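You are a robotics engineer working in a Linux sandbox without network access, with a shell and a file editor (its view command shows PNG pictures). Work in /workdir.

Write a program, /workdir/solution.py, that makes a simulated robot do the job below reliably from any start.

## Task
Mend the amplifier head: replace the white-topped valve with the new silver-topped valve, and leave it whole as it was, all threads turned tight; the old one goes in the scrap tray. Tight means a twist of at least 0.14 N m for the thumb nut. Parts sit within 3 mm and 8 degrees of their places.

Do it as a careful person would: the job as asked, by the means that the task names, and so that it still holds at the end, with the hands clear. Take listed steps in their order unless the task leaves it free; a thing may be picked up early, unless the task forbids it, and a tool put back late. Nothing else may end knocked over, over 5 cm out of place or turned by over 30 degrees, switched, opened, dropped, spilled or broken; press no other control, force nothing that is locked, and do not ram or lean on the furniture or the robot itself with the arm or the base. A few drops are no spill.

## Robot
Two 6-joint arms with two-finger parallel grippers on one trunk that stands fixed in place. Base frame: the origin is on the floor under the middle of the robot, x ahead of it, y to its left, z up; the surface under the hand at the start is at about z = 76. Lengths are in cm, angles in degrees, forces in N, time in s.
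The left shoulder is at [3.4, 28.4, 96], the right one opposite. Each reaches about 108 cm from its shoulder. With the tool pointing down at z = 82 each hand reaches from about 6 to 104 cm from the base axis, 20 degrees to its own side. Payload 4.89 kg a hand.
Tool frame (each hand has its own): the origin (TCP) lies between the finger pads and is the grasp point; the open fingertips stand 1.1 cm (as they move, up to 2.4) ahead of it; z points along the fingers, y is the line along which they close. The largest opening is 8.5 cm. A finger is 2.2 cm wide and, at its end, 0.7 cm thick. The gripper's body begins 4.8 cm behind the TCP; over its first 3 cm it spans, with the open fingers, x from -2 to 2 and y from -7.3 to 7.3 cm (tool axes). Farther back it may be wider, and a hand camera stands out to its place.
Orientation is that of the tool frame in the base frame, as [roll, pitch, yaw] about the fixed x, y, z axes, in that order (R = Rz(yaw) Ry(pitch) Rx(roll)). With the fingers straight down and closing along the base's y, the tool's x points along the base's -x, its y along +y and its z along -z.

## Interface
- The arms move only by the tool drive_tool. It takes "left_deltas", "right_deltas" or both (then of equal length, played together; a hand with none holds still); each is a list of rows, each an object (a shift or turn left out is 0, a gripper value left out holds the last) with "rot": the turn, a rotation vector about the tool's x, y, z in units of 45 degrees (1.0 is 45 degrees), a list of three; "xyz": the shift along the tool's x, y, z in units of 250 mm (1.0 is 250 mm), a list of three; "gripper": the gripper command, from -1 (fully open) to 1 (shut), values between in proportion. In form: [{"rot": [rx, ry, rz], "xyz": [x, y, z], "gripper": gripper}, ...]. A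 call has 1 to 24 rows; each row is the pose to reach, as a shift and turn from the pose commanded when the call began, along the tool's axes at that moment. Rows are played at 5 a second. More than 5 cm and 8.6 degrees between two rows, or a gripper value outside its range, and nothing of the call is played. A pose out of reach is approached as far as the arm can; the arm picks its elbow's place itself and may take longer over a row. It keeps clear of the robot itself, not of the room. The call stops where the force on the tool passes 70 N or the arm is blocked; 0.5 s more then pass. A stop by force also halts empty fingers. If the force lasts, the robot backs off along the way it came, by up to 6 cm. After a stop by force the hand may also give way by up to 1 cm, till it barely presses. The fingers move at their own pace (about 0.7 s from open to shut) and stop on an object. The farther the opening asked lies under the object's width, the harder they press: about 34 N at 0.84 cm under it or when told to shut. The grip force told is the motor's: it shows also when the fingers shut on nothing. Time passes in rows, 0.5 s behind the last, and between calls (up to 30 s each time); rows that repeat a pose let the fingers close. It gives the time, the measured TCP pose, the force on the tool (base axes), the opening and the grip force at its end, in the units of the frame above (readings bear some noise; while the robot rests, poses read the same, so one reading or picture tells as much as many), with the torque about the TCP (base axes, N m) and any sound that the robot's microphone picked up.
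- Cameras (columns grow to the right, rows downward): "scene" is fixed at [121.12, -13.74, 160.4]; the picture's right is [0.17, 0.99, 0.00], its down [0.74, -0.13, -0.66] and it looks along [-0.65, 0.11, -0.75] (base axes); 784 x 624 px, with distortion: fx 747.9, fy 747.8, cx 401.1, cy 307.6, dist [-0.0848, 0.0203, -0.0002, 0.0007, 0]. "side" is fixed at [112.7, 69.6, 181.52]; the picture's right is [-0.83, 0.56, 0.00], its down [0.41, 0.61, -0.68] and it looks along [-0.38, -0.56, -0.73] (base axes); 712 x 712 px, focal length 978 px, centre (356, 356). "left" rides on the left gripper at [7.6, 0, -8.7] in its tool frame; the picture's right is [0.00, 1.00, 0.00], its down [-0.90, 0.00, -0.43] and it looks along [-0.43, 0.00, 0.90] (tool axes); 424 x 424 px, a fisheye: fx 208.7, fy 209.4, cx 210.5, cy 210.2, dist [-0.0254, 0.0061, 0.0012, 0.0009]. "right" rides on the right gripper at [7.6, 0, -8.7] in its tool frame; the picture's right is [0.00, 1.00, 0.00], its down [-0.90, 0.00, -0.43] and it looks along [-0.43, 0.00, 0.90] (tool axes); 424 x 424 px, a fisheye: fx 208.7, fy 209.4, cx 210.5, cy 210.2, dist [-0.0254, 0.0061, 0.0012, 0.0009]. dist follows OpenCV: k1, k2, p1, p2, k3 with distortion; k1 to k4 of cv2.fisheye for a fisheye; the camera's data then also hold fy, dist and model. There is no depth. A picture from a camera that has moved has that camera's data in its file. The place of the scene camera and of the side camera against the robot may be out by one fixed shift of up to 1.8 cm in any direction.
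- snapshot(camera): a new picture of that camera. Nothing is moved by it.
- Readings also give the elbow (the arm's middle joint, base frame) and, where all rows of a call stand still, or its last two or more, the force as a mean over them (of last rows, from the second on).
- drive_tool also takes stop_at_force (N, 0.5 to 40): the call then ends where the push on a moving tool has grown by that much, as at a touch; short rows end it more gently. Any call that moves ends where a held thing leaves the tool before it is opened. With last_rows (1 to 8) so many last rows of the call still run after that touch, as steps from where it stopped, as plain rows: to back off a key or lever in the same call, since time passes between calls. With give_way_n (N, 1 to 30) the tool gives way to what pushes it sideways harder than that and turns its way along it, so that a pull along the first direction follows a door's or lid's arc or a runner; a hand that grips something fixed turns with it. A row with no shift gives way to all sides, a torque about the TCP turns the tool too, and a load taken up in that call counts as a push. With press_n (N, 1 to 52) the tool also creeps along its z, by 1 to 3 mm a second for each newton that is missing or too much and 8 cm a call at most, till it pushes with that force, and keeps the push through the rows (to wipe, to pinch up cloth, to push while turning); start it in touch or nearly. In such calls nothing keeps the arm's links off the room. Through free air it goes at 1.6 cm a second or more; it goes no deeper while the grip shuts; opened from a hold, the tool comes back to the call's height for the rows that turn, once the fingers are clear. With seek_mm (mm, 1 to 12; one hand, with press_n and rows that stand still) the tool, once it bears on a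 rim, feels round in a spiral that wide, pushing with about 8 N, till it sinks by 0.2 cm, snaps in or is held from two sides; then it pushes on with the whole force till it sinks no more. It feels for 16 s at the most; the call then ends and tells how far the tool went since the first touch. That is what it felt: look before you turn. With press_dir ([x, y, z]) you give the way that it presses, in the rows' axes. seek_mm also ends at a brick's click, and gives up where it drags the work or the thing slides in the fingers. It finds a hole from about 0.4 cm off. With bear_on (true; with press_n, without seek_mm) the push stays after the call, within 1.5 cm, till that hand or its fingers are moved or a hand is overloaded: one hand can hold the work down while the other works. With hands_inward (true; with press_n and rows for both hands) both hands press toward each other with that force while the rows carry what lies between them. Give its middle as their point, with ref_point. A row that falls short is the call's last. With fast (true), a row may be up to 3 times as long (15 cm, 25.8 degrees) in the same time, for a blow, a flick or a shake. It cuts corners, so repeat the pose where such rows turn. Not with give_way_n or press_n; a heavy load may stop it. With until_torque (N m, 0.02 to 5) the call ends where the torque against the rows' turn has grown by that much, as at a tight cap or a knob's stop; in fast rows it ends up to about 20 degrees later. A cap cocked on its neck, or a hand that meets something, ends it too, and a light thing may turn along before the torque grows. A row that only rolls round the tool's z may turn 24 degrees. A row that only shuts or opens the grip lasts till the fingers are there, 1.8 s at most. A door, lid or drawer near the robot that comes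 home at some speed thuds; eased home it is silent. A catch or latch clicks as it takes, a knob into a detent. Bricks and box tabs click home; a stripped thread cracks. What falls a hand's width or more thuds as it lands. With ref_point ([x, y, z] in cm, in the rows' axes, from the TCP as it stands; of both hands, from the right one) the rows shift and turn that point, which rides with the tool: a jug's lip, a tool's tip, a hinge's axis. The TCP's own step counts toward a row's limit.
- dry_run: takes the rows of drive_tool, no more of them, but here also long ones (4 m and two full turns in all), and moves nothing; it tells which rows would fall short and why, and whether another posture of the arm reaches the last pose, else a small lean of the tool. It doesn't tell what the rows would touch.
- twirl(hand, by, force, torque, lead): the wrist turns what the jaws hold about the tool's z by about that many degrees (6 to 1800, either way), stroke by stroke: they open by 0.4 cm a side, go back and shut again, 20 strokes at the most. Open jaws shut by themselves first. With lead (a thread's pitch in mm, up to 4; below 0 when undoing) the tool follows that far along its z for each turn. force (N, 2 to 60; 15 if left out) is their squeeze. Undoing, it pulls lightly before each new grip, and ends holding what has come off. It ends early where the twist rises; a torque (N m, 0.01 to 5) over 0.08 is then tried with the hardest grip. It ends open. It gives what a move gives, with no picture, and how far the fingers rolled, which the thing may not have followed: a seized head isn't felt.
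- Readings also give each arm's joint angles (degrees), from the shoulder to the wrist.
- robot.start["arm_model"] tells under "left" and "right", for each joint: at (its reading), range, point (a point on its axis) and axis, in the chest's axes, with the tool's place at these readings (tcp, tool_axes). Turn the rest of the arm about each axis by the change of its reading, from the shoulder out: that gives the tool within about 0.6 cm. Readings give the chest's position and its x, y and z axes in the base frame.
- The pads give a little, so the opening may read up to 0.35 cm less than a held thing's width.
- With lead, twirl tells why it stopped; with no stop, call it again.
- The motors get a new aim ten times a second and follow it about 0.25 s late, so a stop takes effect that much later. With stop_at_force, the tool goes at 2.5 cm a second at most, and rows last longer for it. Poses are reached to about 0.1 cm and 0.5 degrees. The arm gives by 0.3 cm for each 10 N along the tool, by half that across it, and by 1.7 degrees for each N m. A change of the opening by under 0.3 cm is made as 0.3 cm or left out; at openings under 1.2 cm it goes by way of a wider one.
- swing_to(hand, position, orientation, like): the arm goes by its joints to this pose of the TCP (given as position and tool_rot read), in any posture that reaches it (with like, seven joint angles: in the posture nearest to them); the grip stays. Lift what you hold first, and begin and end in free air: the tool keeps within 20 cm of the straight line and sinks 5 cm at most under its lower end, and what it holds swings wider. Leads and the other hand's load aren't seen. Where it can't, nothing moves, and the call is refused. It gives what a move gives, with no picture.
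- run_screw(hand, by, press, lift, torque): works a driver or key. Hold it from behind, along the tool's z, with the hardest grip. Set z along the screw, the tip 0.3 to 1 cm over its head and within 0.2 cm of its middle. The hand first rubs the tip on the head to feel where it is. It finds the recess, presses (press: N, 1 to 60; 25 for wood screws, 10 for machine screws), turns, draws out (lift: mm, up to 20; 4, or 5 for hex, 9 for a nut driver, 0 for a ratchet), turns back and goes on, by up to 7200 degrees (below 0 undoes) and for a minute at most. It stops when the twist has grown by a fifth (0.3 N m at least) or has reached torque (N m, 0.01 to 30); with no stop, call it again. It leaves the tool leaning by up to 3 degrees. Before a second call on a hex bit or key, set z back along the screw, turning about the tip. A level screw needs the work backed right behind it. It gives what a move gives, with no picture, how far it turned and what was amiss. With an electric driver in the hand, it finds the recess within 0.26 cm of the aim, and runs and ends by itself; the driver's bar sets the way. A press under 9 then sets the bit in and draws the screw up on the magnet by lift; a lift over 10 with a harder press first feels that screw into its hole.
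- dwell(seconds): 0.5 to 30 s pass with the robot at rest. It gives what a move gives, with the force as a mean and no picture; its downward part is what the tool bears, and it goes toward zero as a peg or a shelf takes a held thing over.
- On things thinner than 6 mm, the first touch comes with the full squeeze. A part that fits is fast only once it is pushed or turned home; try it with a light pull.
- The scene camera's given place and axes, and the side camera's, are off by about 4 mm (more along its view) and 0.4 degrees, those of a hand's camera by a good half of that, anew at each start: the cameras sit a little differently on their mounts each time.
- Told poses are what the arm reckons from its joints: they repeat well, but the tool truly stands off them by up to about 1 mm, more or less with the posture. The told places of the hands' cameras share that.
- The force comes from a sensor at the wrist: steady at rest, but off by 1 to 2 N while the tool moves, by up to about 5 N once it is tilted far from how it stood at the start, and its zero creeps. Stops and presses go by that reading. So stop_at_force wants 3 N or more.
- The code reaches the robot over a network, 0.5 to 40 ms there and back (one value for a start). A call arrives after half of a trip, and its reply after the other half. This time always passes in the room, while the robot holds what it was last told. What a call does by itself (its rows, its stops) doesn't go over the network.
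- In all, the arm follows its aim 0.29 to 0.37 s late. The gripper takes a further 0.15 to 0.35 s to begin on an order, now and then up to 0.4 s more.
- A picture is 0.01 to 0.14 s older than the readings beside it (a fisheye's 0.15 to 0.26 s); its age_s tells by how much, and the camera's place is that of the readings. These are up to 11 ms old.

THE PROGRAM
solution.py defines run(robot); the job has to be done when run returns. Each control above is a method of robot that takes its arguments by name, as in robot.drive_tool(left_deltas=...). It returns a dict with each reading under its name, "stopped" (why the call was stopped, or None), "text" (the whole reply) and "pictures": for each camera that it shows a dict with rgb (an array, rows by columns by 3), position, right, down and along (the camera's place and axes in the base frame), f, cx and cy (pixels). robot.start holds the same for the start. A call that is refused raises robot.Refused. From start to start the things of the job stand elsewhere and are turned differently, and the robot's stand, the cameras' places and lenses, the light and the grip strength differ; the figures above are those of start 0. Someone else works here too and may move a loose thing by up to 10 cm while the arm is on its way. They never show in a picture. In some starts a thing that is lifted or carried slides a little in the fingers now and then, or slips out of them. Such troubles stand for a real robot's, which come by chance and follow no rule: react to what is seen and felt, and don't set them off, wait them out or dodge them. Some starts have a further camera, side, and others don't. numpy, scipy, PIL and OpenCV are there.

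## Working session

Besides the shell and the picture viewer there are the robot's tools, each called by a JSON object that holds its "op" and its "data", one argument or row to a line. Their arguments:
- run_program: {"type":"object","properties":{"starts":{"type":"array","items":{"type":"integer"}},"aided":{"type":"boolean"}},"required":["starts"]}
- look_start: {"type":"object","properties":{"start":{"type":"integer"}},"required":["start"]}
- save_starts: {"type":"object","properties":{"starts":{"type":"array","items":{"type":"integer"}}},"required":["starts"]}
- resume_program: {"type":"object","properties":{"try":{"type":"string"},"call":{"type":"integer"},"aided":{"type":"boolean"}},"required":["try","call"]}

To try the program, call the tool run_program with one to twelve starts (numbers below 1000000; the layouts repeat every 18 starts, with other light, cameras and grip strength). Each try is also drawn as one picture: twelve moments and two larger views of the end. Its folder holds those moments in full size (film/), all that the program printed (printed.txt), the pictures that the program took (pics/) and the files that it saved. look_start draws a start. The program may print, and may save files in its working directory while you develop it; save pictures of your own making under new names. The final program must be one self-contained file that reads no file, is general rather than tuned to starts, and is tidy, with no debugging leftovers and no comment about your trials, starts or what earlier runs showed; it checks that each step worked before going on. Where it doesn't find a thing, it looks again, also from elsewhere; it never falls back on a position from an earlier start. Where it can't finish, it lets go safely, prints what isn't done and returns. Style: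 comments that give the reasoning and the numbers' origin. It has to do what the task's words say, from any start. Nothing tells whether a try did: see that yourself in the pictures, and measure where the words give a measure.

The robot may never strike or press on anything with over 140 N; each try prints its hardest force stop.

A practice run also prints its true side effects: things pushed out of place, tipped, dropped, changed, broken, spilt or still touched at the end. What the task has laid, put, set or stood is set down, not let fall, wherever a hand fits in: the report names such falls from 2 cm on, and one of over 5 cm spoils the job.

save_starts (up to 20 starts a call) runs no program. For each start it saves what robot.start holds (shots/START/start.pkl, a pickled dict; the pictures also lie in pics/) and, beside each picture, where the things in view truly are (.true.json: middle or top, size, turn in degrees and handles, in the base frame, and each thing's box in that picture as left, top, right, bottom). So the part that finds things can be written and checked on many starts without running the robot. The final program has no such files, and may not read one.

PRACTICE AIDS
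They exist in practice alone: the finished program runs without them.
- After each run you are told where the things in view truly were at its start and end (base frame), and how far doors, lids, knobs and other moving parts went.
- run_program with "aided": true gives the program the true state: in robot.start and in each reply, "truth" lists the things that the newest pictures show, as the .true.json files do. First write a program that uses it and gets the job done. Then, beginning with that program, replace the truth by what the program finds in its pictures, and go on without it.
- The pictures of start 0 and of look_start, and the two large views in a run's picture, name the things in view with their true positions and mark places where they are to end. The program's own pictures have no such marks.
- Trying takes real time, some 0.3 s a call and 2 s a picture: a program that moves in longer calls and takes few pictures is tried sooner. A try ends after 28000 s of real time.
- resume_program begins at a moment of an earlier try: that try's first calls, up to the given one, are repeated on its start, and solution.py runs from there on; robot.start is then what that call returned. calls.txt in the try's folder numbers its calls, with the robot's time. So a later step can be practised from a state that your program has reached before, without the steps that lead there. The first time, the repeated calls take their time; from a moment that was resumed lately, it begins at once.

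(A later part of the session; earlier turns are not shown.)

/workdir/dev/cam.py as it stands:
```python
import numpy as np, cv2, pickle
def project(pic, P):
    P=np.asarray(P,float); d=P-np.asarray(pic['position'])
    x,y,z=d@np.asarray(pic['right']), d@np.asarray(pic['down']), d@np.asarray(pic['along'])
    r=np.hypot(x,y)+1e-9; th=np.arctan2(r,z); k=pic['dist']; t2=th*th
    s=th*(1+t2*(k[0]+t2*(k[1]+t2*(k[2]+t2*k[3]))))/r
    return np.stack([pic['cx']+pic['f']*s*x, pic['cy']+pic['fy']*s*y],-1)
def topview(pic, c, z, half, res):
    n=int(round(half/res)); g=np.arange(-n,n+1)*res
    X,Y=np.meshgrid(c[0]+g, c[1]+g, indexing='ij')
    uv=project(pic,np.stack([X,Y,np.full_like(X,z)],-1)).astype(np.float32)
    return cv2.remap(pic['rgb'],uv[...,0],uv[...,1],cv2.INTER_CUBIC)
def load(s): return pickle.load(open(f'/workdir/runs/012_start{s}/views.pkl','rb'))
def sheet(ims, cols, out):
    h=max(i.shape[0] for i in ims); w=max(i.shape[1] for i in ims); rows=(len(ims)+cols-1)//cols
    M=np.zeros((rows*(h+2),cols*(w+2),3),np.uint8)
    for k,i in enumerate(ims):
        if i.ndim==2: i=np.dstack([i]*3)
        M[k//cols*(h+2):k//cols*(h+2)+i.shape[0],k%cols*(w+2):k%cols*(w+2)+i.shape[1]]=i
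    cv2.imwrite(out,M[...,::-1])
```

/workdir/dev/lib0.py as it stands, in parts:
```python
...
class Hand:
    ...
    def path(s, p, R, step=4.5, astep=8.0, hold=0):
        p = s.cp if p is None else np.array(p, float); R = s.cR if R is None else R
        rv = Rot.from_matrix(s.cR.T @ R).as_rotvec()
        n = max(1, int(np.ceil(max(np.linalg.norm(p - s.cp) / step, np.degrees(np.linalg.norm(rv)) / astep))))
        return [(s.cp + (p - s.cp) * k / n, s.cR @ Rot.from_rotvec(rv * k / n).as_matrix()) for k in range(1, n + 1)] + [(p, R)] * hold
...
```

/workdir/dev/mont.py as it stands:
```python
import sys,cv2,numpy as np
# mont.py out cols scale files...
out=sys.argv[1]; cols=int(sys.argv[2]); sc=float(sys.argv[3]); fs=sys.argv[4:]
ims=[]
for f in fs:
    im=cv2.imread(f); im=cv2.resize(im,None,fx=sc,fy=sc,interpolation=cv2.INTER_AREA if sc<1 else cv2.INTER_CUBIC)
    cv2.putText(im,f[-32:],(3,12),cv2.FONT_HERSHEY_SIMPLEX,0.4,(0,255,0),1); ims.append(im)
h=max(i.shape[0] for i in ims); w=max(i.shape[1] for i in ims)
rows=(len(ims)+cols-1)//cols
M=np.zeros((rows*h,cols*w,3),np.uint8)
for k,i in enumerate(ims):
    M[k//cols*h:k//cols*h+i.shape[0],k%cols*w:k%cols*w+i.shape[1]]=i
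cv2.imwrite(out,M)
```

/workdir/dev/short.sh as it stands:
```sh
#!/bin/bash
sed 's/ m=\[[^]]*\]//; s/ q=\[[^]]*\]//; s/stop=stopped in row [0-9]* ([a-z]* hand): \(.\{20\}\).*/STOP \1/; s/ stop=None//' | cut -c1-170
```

View /workdir/dev/m1.png

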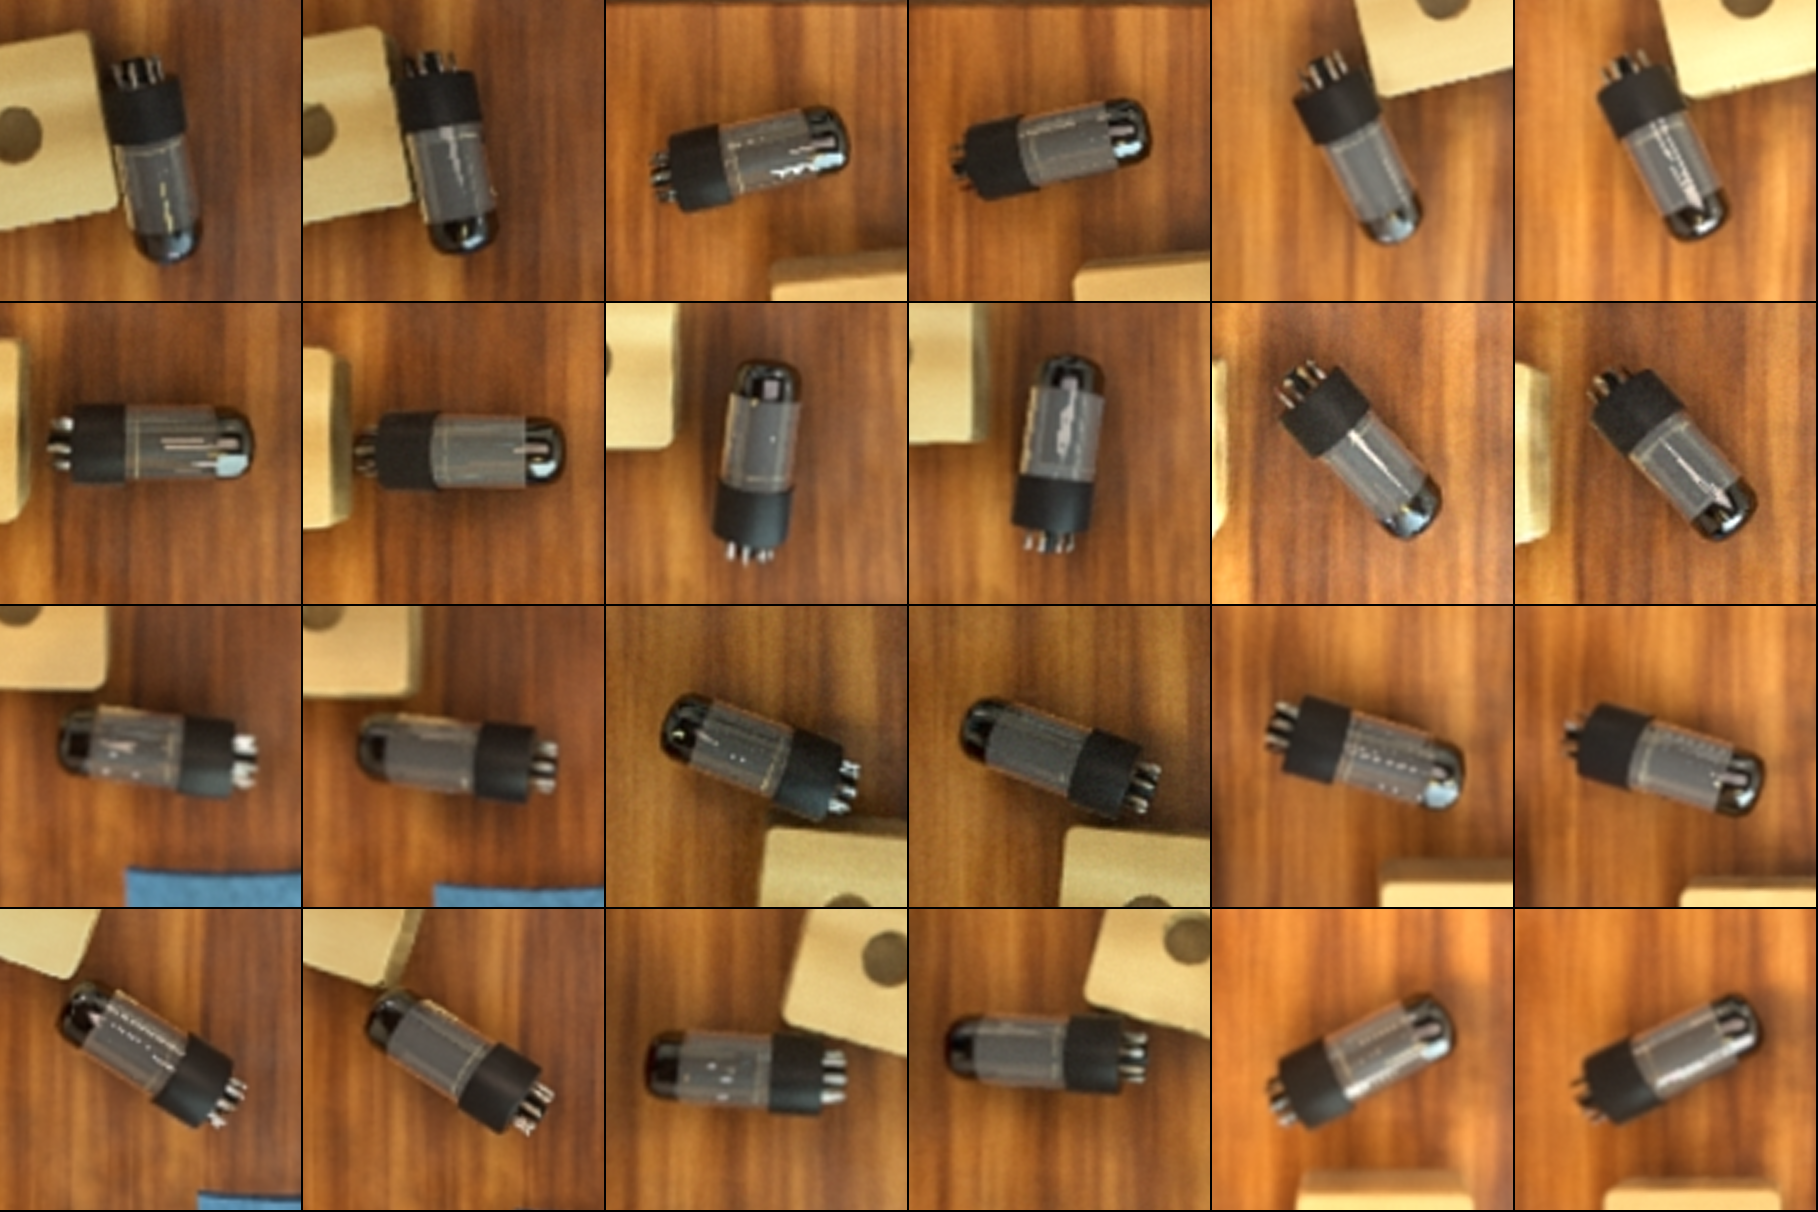

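View /workdir/dev/m2.png

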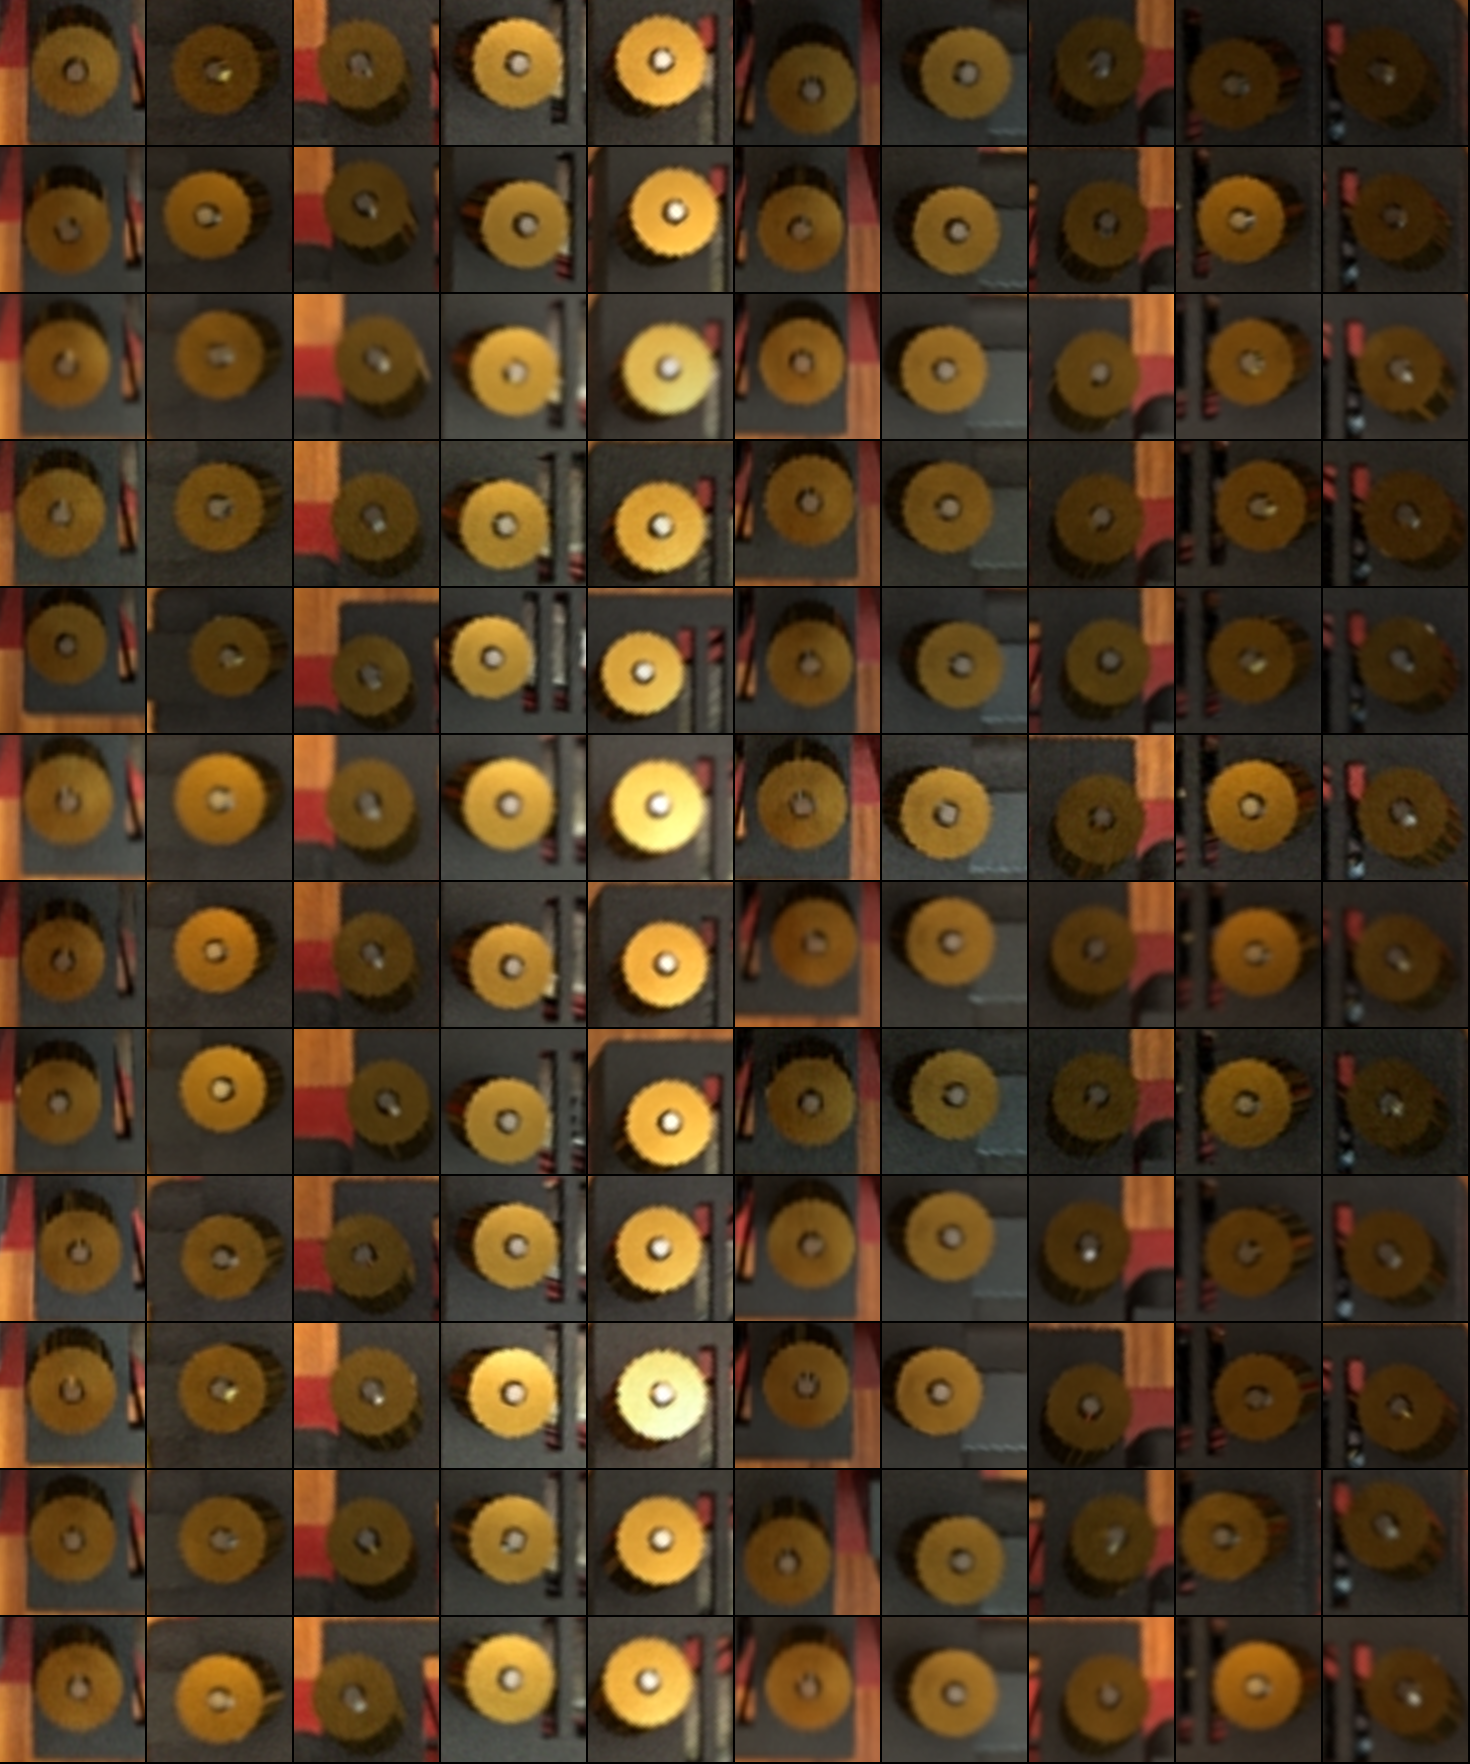

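```bash
cd /workdir; for f in e3 e5; do echo "#### $f"; cat dev/$f.py; done; grep -h -i -A3 "twirl\|strokes" runs/003_start0/printed.txt | dev/short.sh | head -40; grep -l dry_run dev/*.py
```

```text
#### e3
def run(robot):
    np.set_printoptions(precision=2, suppress=True, linewidth=200)
    L, R = Hand(robot, 'left'), Hand(robot, 'right')
    t0=time.time()
    def park(xy):
        R.go(R.cp+[0,0,4], step=1); R.show('up')
        robot.snapshot(camera='right')
        R.go([xy[0], xy[1], 97], down(0)); R.show('over')
        R.go([xy[0], xy[1], 80]); 
        R.go([xy[0], xy[1], 77.5], step=0.3, stop_at_force=3); R.show('down')
        R.grip(4.0); R.go(R.cp+[0,0,3], hold=2); r=robot.snapshot(camera='right'); print(things(r,'thumb nut'))
        R.go(R.cp+[0,0,17])
    park([60,-12])
    R.go([73.5, 5.4, 98], down(0))
    R.go([73.5, 5.4, 91.6], hold=2); R.show('at nut')
    print('t',time.time()-t0)
    for k in range(4):
        r = R.take(robot.twirl(hand='right', by=-1800, lead=-1.0, force=15)); R.sync(); R.show('twirl')
        print({k:v for k,v in r.items() if k not in ('text','truth','pictures') and not k.startswith(('left','right_','chest'))})
        print('t',time.time()-t0)
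        if R.w < 2.4: break
    park([60,-17])
    R.go([73.5,0,96], down(0), w=8.5, hold=2); robot.snapshot(camera='right')
    R.go([73.5,0,96], down(90), w=8.5, hold=2); robot.snapshot(camera='right')
    R.go([73.5,0,89.5], hold=2); robot.snapshot(camera='right')
    R.grip(5.0, 2); R.show('cage grip'); robot.snapshot(camera='right')
    R.go(R.cp+[0,0,3], step=0.5, hold=2); R.show('cage up'); r=robot.snapshot(camera='right'); print(things(r,'valve cage'))
    R.go(R.cp+[0,0,8], step=1, hold=2); R.show('cage up'); r=robot.snapshot(camera='right'); print(things(r,'valve cage'))
    R.go([60,0,100.5]); R.go([60,0,86]); R.go([60,0,83], step=0.3, stop_at_force=4); R.show('cage down')
    R.grip(8.5); R.go(R.cp+[0,0,4], hold=2); r=robot.snapshot(camera='right'); print(things(r,'valve cage'))
    R.go([60,0,98]); R.go([73.5,-2.2,96], down(0), hold=2); robot.snapshot(camera='right')
    R.go([73.5,-2.2,91], down(0), hold=2); robot.snapshot(camera='right')
    R.go([73.5,-2.2,91], down(90), hold=2); robot.snapshot(camera='right')
    R.go([73.5,-2.2,86.5], w=5.0, hold=2); robot.snapshot(camera='right')
    R.show('at valve')
    print('t',time.time()-t0)
#### e5
def tip(w): return float(np.interp(w,[0,2.2,3.2,6.0,8.5],[2.36,2.35,2.29,1.84,1.05]))
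def run(robot):
    np.set_printoptions(precision=2, suppress=True, linewidth=200)
    L, R = Hand(robot, 'left'), Hand(robot, 'right')
    R.go([73.5,-2.2,98])
    # small corrections
    R.go([65,-15,100], down(0), w=3.6, hold=1); R.show('a')
    for k in range(4):
        R.go(R.cp+[0.03,0,0]); R.show('nudge x')
    for k in range(3):
        R.go(R.cp+[0,0.05,0]); R.show('nudge y')
    R.take(robot.dwell(seconds=1)); R.show('dwell')
    # probing the outline on the table with the left hand
    L.go([62,42,95], down(0), w=3.0)
    for lean in (-45,-55,-65,45,60):
        yaw = -90 if lean<0 else 90
        L.go([62,42,95]); L.go(None, down(0)); L.go(None, down(yaw)); L.go(None, down(yaw,lean), hold=1); 
        L.go([62,42,84],hold=2); L.show(f'lean {lean}')
        L.go([62,42,76], step=0.4, stop_at_force=4); L.show(f'touch lean {lean}')
    L.go([62,42,100]); L.go(None, down(90)); L.go([55,30,105], down(0))
    # slanted grip of the old valve
    Rv = down(0,-40); z = Rv[:,2]
    g = np.array([73.5,-2.2,85.9]); tcp = g - 1.3*z
    R.go(tcp-10*z, Rv, hold=2); R.show('pre'); robot.snapshot(camera='right')
    R.go(tcp-4*z, hold=2); R.show('pre'); robot.snapshot(camera='right')
    R.go(tcp, step=0.4, stop_at_force=3, hold=2); R.show('in'); robot.snapshot(camera='right')
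    L.go([76,14,96], down(-90,20), hold=2); robot.snapshot(camera='left'); L.go([55,30,105], down(0))
    for w in (3.9,4.2,4.5,4.8):
        R.grip(w,3); R.show(f'open {w}'); r=robot.snapshot(camera='right'); print(things(r,'silver-topped valve')[0])
    R.grip(3.6,3)
    R.grip(2.0,3); R.show('grip')
    R.go(R.cp+[0,0,2], step=0.5, hold=2); R.show('up'); r=robot.snapshot(camera='right'); print(things(r,'white-topped valve'))
    R.go(R.cp+[0,0,10], step=2, hold=2); R.show('up'); r=robot.snapshot(camera='right'); print(things(r,'white-topped valve'))
    R.go([72,-27,98]); R.go(None, down(0,0)); R.go(None, down(-98,0)); R.go([73.3,-29.5,90], down(-98,48),hold=2); R.show('over tray'); r=robot.snapshot(camera='right'); print(things(r,'white-topped valve'))
    R.go([73.3,-29.5,81]); R.go([73.3,-29.5,77], step=0.3, stop_at_force=3); R.show('in tray')
    R.grip(4.5); R.go(R.cp+[0,0,6], hold=3); r=robot.snapshot(camera='right'); print(things(r,'white-topped valve'))
    R.go([70,-27,100]); R.go(None, down(-98,0)); R.go(None, down(0,0))
[99.1] right twirl: p=[73.45 -5.38 91.79] rot=[179.8, 0.2, -10.1] f=[ 0.3 -0.2 -0.5] w=3.29 gf=0.0
time_s: 99.1
left_position: [52.54, 19.52, 110.14]
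left_tool_rot: [-179.9, -0.1, 180.0]
--
strokes: 6
{'stopped': None, 'time_s': 99.1, 'fingers rolled': -890.0, 'strokes': 6}
[{'name': 'thumb nut', 'centre': [73.5, 5.4, 89.5], 'size': [2.2, 2.2, 1.1], 'yaw': -90.0, 'tilt': 0, 'foot_top_z': [89.0, 90.1]}, {'name': 'thumb nut', 'centre': [73.5, 
[174.0] right twirl: p=[73.44 -5.4  92.12] rot=[-179.8, -0.5, -10.4] f=[0.  0.1 0.5] w=3.29 gf=0.0
time_s: 174.0
left_position: [52.53, 19.52, 110.14]
left_tool_rot: [-179.9, -0.1, 180.0]
--
strokes: 6
{'stopped': None, 'time_s': 174.0, 'fingers rolled': -900.0, 'strokes': 6}
[{'name': 'thumb nut', 'centre': [73.5, 5.4, 89.5], 'size': [2.2, 2.2, 1.1], 'yaw': -90.0, 'tilt': 0, 'foot_top_z': [89.0, 90.1]}, {'name': 'thumb nut', 'centre': [73.5, 
[219.7] right twirl: p=[73.4  -5.34 92.69] rot=[-179.4, -0.7, -10.4] f=[ 0.8 -0.6 -0.7] w=2.2 gf=33.5 stop=it has come off its thread and is still held
time_s: 219.7
left_position: [52.54, 19.52, 110.14]
left_tool_rot: [-179.9, -0.1, 180.0]
--
strokes: 4
stopped: it has come off its thread and is still held
{'stopped': 'it has come off its thread and is still held', 'time_s': 219.7, 'fingers rolled': -540.0, 'strokes': 4}
[{'name': 'thumb nut', 'centre': [73.5, 5.4, 89.5], 'size': [2.2, 2.2, 1.1], 'yaw': -90.0, 'tilt': 0, 'foot_top_z': [89.0, 90.1]}, {'name': 'thumb nut', 'centre': [73.5, 
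```

```bash
cd /workdir; for r in 004 006 007 008 009; do echo $r; ls runs/${r}_start0/pics | grep png | tr '\n' ' '; echo; done; python3 - <<'EOF'
import pickle
d=pickle.load(open('shots/0/start.pkl','rb'))
print(d.keys()); 
import pprint; pprint.pprint(d['arm_model']['left'], width=200, compact=True)
EOF
```

```text
004
035_right.png 043_right.png 054_right.png 061_right.png 064_right.png 066_right.png 068_right.png 071_right.png 073_right.png 075_right.png 081_right.png 084_right.png 086_right.png 088_right.png 090_right.png 
006
106_right.png 112_left.png 113_side.png 114_scene.png 117_right.png 123_right.png 127_right.png 129_right.png 131_right.png 
007
143_right.png 145_right.png 147_right.png 149_left.png 153_right.png 155_right.png 157_right.png 159_right.png 163_right.png 165_right.png 170_right.png 175_right.png 
008
139_left.png 147_left.png 148_left.png 150_left.png 154_left.png 161_left.png 163_left.png 166_left.png 168_left.png 171_left.png 173_left.png 176_left.png 179_left.png 181_left.png 184_left.png 187_left.png 190_left.png 193_left.png 197_left.png 201_left.png 205_left.png 209_left.png 213_left.png 217_left.png 222_left.png 226_left.png 230_left.png 233_left.png 
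009
241_right.png 243_right.png 245_right.png 247_right.png 249_right.png 257_right.png 261_right.png 266_right.png 270_right.png 274_right.png 278_right.png 282_right.png 286_right.png 289_right.png 294_right.png 298_right.png 301_right.png 305_right.png 309_right.png 313_right.png 317_right.png 321_right.png 326_right.png 329_right.png 331_right.png 
dict_keys(['stopped', 'text', 'time_s', 'left_position', 'left_tool_rot', 'left_contact_force', 'left_moment', 'left_width', 'left_grasp_force', 'left_joint angles', 'left_elbow', 'right_position', 'right_tool_rot', 'right_contact_force', 'right_moment', 'right_width', 'right_grasp_force', 'right_joint angles', 'right_elbow', 'chest position', 'chest axes', 'pictures', 'arm_model'])
{'at': [10.69, 1.27, 0.0, 94.8, 96.01, 89.92, 10.7],
 'axis': [[0.0, 0.0, -1.0], [0.1855, 0.9827, 0.0], [0.0, 0.0, 0.0], [0.1855, 0.9827, 0.0], [-0.1855, -0.9827, 0.0], [0.9827, -0.1855, -0.0009], [0.0012, 0.0011, 1.0]],
 'point': [[6.0, 42.0, 0.0], [3.44, 28.44, 0.0], [3.44, 28.44, 0.0], [6.79, 41.14, 42.49], [45.1, 33.91, 38.35], [42.74, 21.43, 38.35], [52.56, 19.56, 28.34]],
 'range': [[-170.0, 170.0], [-95.0, 112.0], [0.0, 0.0], [2.0, 164.0], [-66.0, 273.0], [-170.0, 170.0], [-175.0, 175.0]],
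 'slides': [False, False, False, False, False, False, False],
 'tcp': [52.54, 19.55, 14.13],
 'tool_axes': [[-1.0, -0.0002, 0.0012], [-0.0002, 1.0, -0.0011], [-0.0012, -0.0011, -1.0]]}
```

```bash
cd /workdir; python3 dev/mont.py dev/m1.png 4 1.1 runs/004_start0/pics/{035,043,054,061,068,081,084,086,088}_right.png runs/009_start0/pics/{241,243,245}_right.png; sed -n 1,60p dev/e8.py
```

```text
def tr(robot, cam, name, k=None):
    r=robot.snapshot(camera=cam); t=things(r,name); print('   ',[(x['centre'],x['yaw'],x['tilt'],x['foot_top_z']) for x in t]); return t
def extra(r): print('   ',{k:v for k,v in r.items() if k not in ('text','truth','pictures','time_s') and not k.startswith(('left_','right_','chest','right j'))})
def run(robot):
    np.set_printoptions(precision=2, suppress=True, linewidth=200)
    L, R = Hand(robot, 'left'), Hand(robot, 'right')
    p0=R.cp.copy()
    for d in ((0,-0.1),(0,-0.2),(0,-0.3),(-0.1,-0.2),(-0.2,-0.1),(0.1,-0.2),(0.2,-0.1),(0,0.2)):
        R.go(p0+[0,0,0.3]); R.go(p0+[d[0],d[1],0.3],hold=1); R.show(f'at {d}')
        R.go(R.cp+[0,0,-1.0],step=0.1,stop_at_force=5); R.show(f'   down'); tr(robot,'right','valve cage')
    R.grip(7.5); R.go(R.cp+[0,0,10]); R.go([55,-25,105], down(0))
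    L.go([68,8,100],down(0),w=0); L.go([68,8,95],down(0,-55)); L.go([68.5,8,84.5],hold=2,stop_at_force=4); L.show(); tr(robot,'left','valve cage')
```

View /workdir/dev/m1.png

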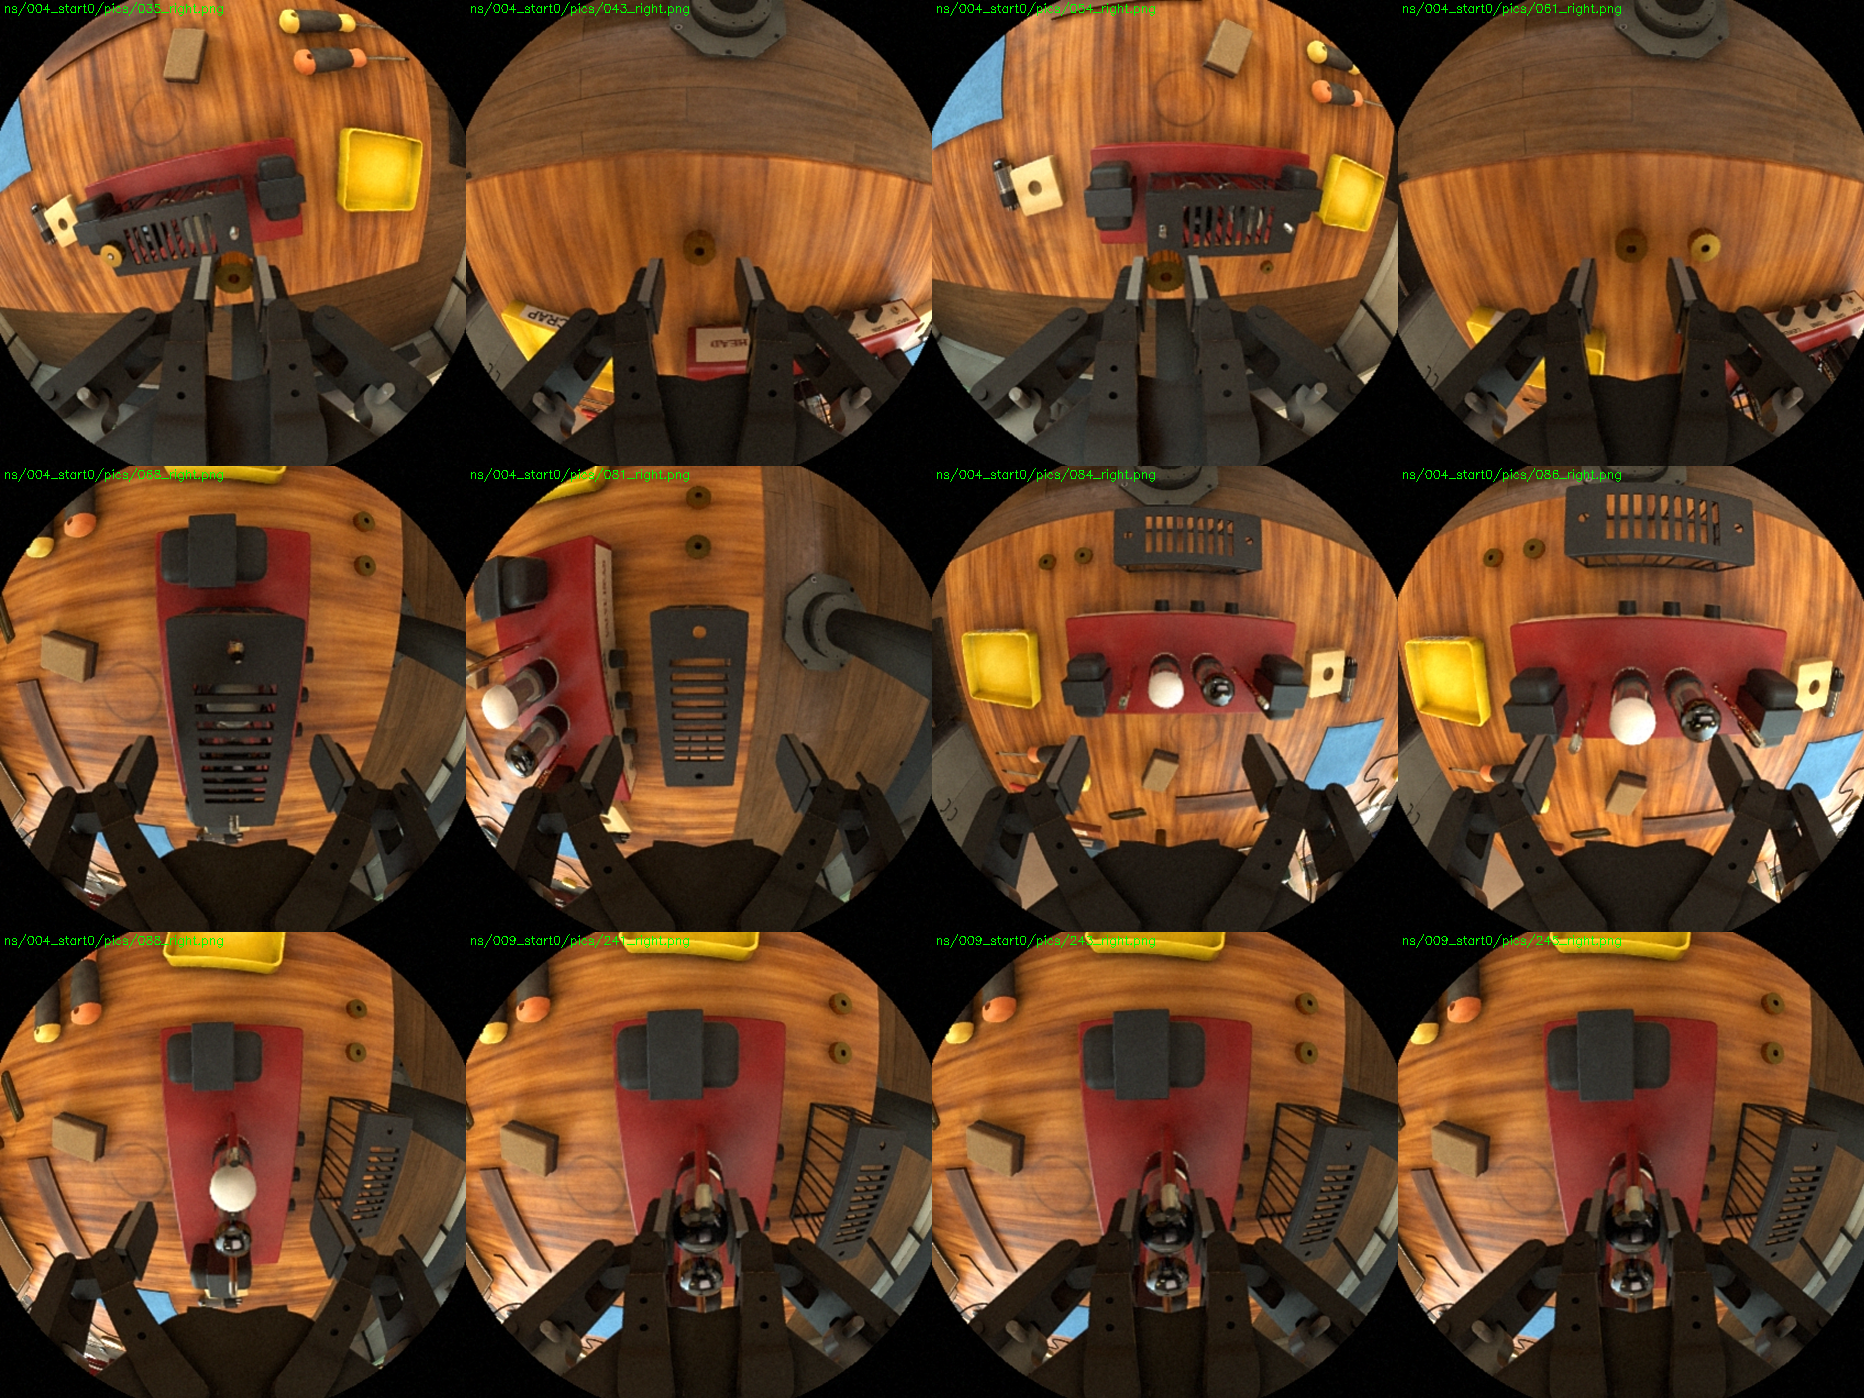

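```bash
mkdir -p /workdir/src; cd /workdir; cat > /tmp/a.py <<'EOF'
import sys; sys.path.insert(0,'/workdir/dev')
from cam import *
np.set_printoptions(precision=2,suppress=True,linewidth=200)
def samp(pic,P):
    uv=project(pic,np.array(P,float).reshape(-1,3)); im=cv2.GaussianBlur(pic['rgb'].astype(np.float32),(0,0),1)
    return np.median([im[int(round(v)),int(round(u))] for u,v in uv],axis=0)
def f(c): return f"{c.sum()/3:3.0f} {c[1]/c[0]:.2f} {c[2]/c[0]:.2f}"
for s in range(12):
    d=load(s); D=d['data']; T={}
    for v in D:
        for t in v['truth']: T.setdefault(t['name'],t)
    ax,ay,_=T['valve cage']['centre']
    for v in D:
        if v['tag']!='A': continue
        sg=1 if v['hand']=='left' else -1; p=v['pic']
        o=[('wood',[[ax-13+i,ay+sg*8+j,76] for i in range(-3,4) for j in range(-6,7)]),('floor',[[ax-26+i,ay+sg*15+j,76] for i in range(-2,3) for j in range(-6,7)]),
           ('deck',[[ax-5,ay+sg*8+j,81] for j in range(-3,4)]),('cage',[[ax+i,ay+sg*4.9,89] for i in (-2.2,2.2)])]
        if sg>0: o.append(('holder',[np.add(T['valve holder']['centre'],[i,j,1]) for i in(-2,2) for j in (-2,2)])); o.append(('cloth',[[ax+14,ay+38+j,76] for j in range(4)]))
        else: o.append(('tray',[np.add(T['scrap tray']['centre'],[i,j,-1]) for i in(-2,2) for j in (-2,2)]))
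        print(s,v['hand'][0],' | '.join(f'{n} {f(samp(p,P))}' for n,P in o))
EOF
python3 /tmp/a.py; python3 dev/mont.py dev/m1.png 6 0.7 shots/{0,1,2,4,8,9,10,11,12,13,14,17}/pics/*_{left,right}.png
```

```text
0 r wood 128 0.61 0.34 | floor  71 0.89 0.65 | deck  92 0.39 0.34 | cage  80 1.00 0.91 | tray 185 0.89 0.28
0 l wood  82 0.58 0.28 | floor  45 0.87 0.65 | deck  59 0.30 0.25 | cage  31 0.79 0.55 | holder 161 0.87 0.56 | cloth 130 1.63 2.03
1 r wood 126 0.62 0.36 | floor  80 0.73 0.48 | deck  93 0.40 0.33 | cage  87 0.97 0.72 | tray 180 0.92 0.20
1 l wood  97 0.56 0.27 | floor  62 0.70 0.42 | deck  71 0.31 0.24 | cage  41 0.89 0.71 | holder 191 0.83 0.50 | cloth 144 1.59 1.88
2 r wood 146 0.66 0.39 | floor  90 0.83 0.58 | deck 103 0.42 0.37 | cage  91 1.01 0.91 | tray 206 0.98 0.50
2 l wood 120 0.60 0.31 | floor  72 0.82 0.55 | deck  86 0.31 0.27 | cage  52 0.85 0.70 | holder 221 0.93 0.67 | cloth 180 1.57 1.90
3 r wood 122 0.64 0.33 | floor  68 0.87 0.60 | deck  85 0.41 0.33 | cage  67 1.04 0.92 | tray 167 0.88 0.26
3 l wood  98 0.58 0.27 | floor  55 0.85 0.64 | deck  73 0.30 0.23 | cage  43 0.81 0.60 | holder 189 0.87 0.54 | cloth 126 1.59 1.84
4 r wood  94 0.65 0.39 | floor  45 0.92 0.70 | deck  67 0.41 0.36 | cage  65 0.94 0.83 | tray 145 0.86 0.23
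4 l wood 113 0.61 0.31 | floor  61 0.93 0.66 | deck  78 0.32 0.28 | cage  46 0.94 0.82 | holder 215 0.91 0.63 | cloth 173 1.65 2.09
5 r wood 149 0.68 0.41 | floor  89 0.85 0.64 | deck 104 0.44 0.39 | cage 101 0.97 0.88 | tray 204 0.98 0.42
5 l wood 122 0.61 0.32 | floor  71 0.93 0.67 | deck  91 0.33 0.28 | cage  54 0.94 0.85 | holder 233 1.00 0.75 | cloth 200 1.57 1.88
6 r wood 127 0.63 0.37 | floor  64 0.81 0.61 | deck  89 0.40 0.32 | cage  78 0.97 0.81 | tray 178 0.87 0.23
6 l wood 103 0.57 0.28 | floor  55 0.84 0.54 | deck  73 0.30 0.24 | cage  50 0.74 0.53 | holder 197 0.82 0.52 | cloth 148 1.54 1.83
7 r wood 133 0.63 0.36 | floor  71 0.87 0.63 | deck  94 0.41 0.35 | cage  90 1.06 0.99 | tray 185 0.93 0.25
7 l wood  83 0.61 0.28 | floor  42 0.93 0.62 | deck  59 0.31 0.26 | cage  35 0.98 0.82 | holder 174 0.92 0.60 | cloth 132 1.70 2.11
8 r wood 131 0.65 0.38 | floor  75 0.78 0.57 | deck  93 0.42 0.38 | cage  84 1.02 0.95 | tray 194 0.93 0.36
8 l wood 118 0.60 0.31 | floor  69 0.84 0.57 | deck  84 0.32 0.26 | cage  54 0.84 0.68 | holder 227 0.97 0.70 | cloth 190 1.56 1.91
9 r wood 168 0.68 0.43 | floor 106 0.83 0.62 | deck 118 0.45 0.39 | cage  99 1.02 0.93 | tray 198 0.97 0.36
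9 l wood 111 0.60 0.30 | floor  72 0.82 0.57 | deck  80 0.30 0.26 | cage  47 0.86 0.70 | holder 201 0.91 0.63 | cloth 163 1.53 1.87
10 r wood 116 0.62 0.34 | floor  64 0.83 0.54 | deck  81 0.38 0.33 | cage  68 1.01 0.90 | tray 183 0.89 0.31
10 l wood 105 0.59 0.28 | floor  58 0.88 0.54 | deck  77 0.31 0.25 | cage  43 0.91 0.77 | holder 191 0.87 0.55 | cloth 140 1.62 1.95
11 r wood 153 0.64 0.35 | floor  94 0.72 0.48 | deck 108 0.40 0.35 | cage  93 1.03 0.95 | tray 206 0.98 0.45
11 l wood 123 0.56 0.27 | floor  79 0.69 0.43 | deck  93 0.29 0.23 | cage  55 0.83 0.66 | holder 224 0.96 0.67 | cloth 172 1.49 1.75
```

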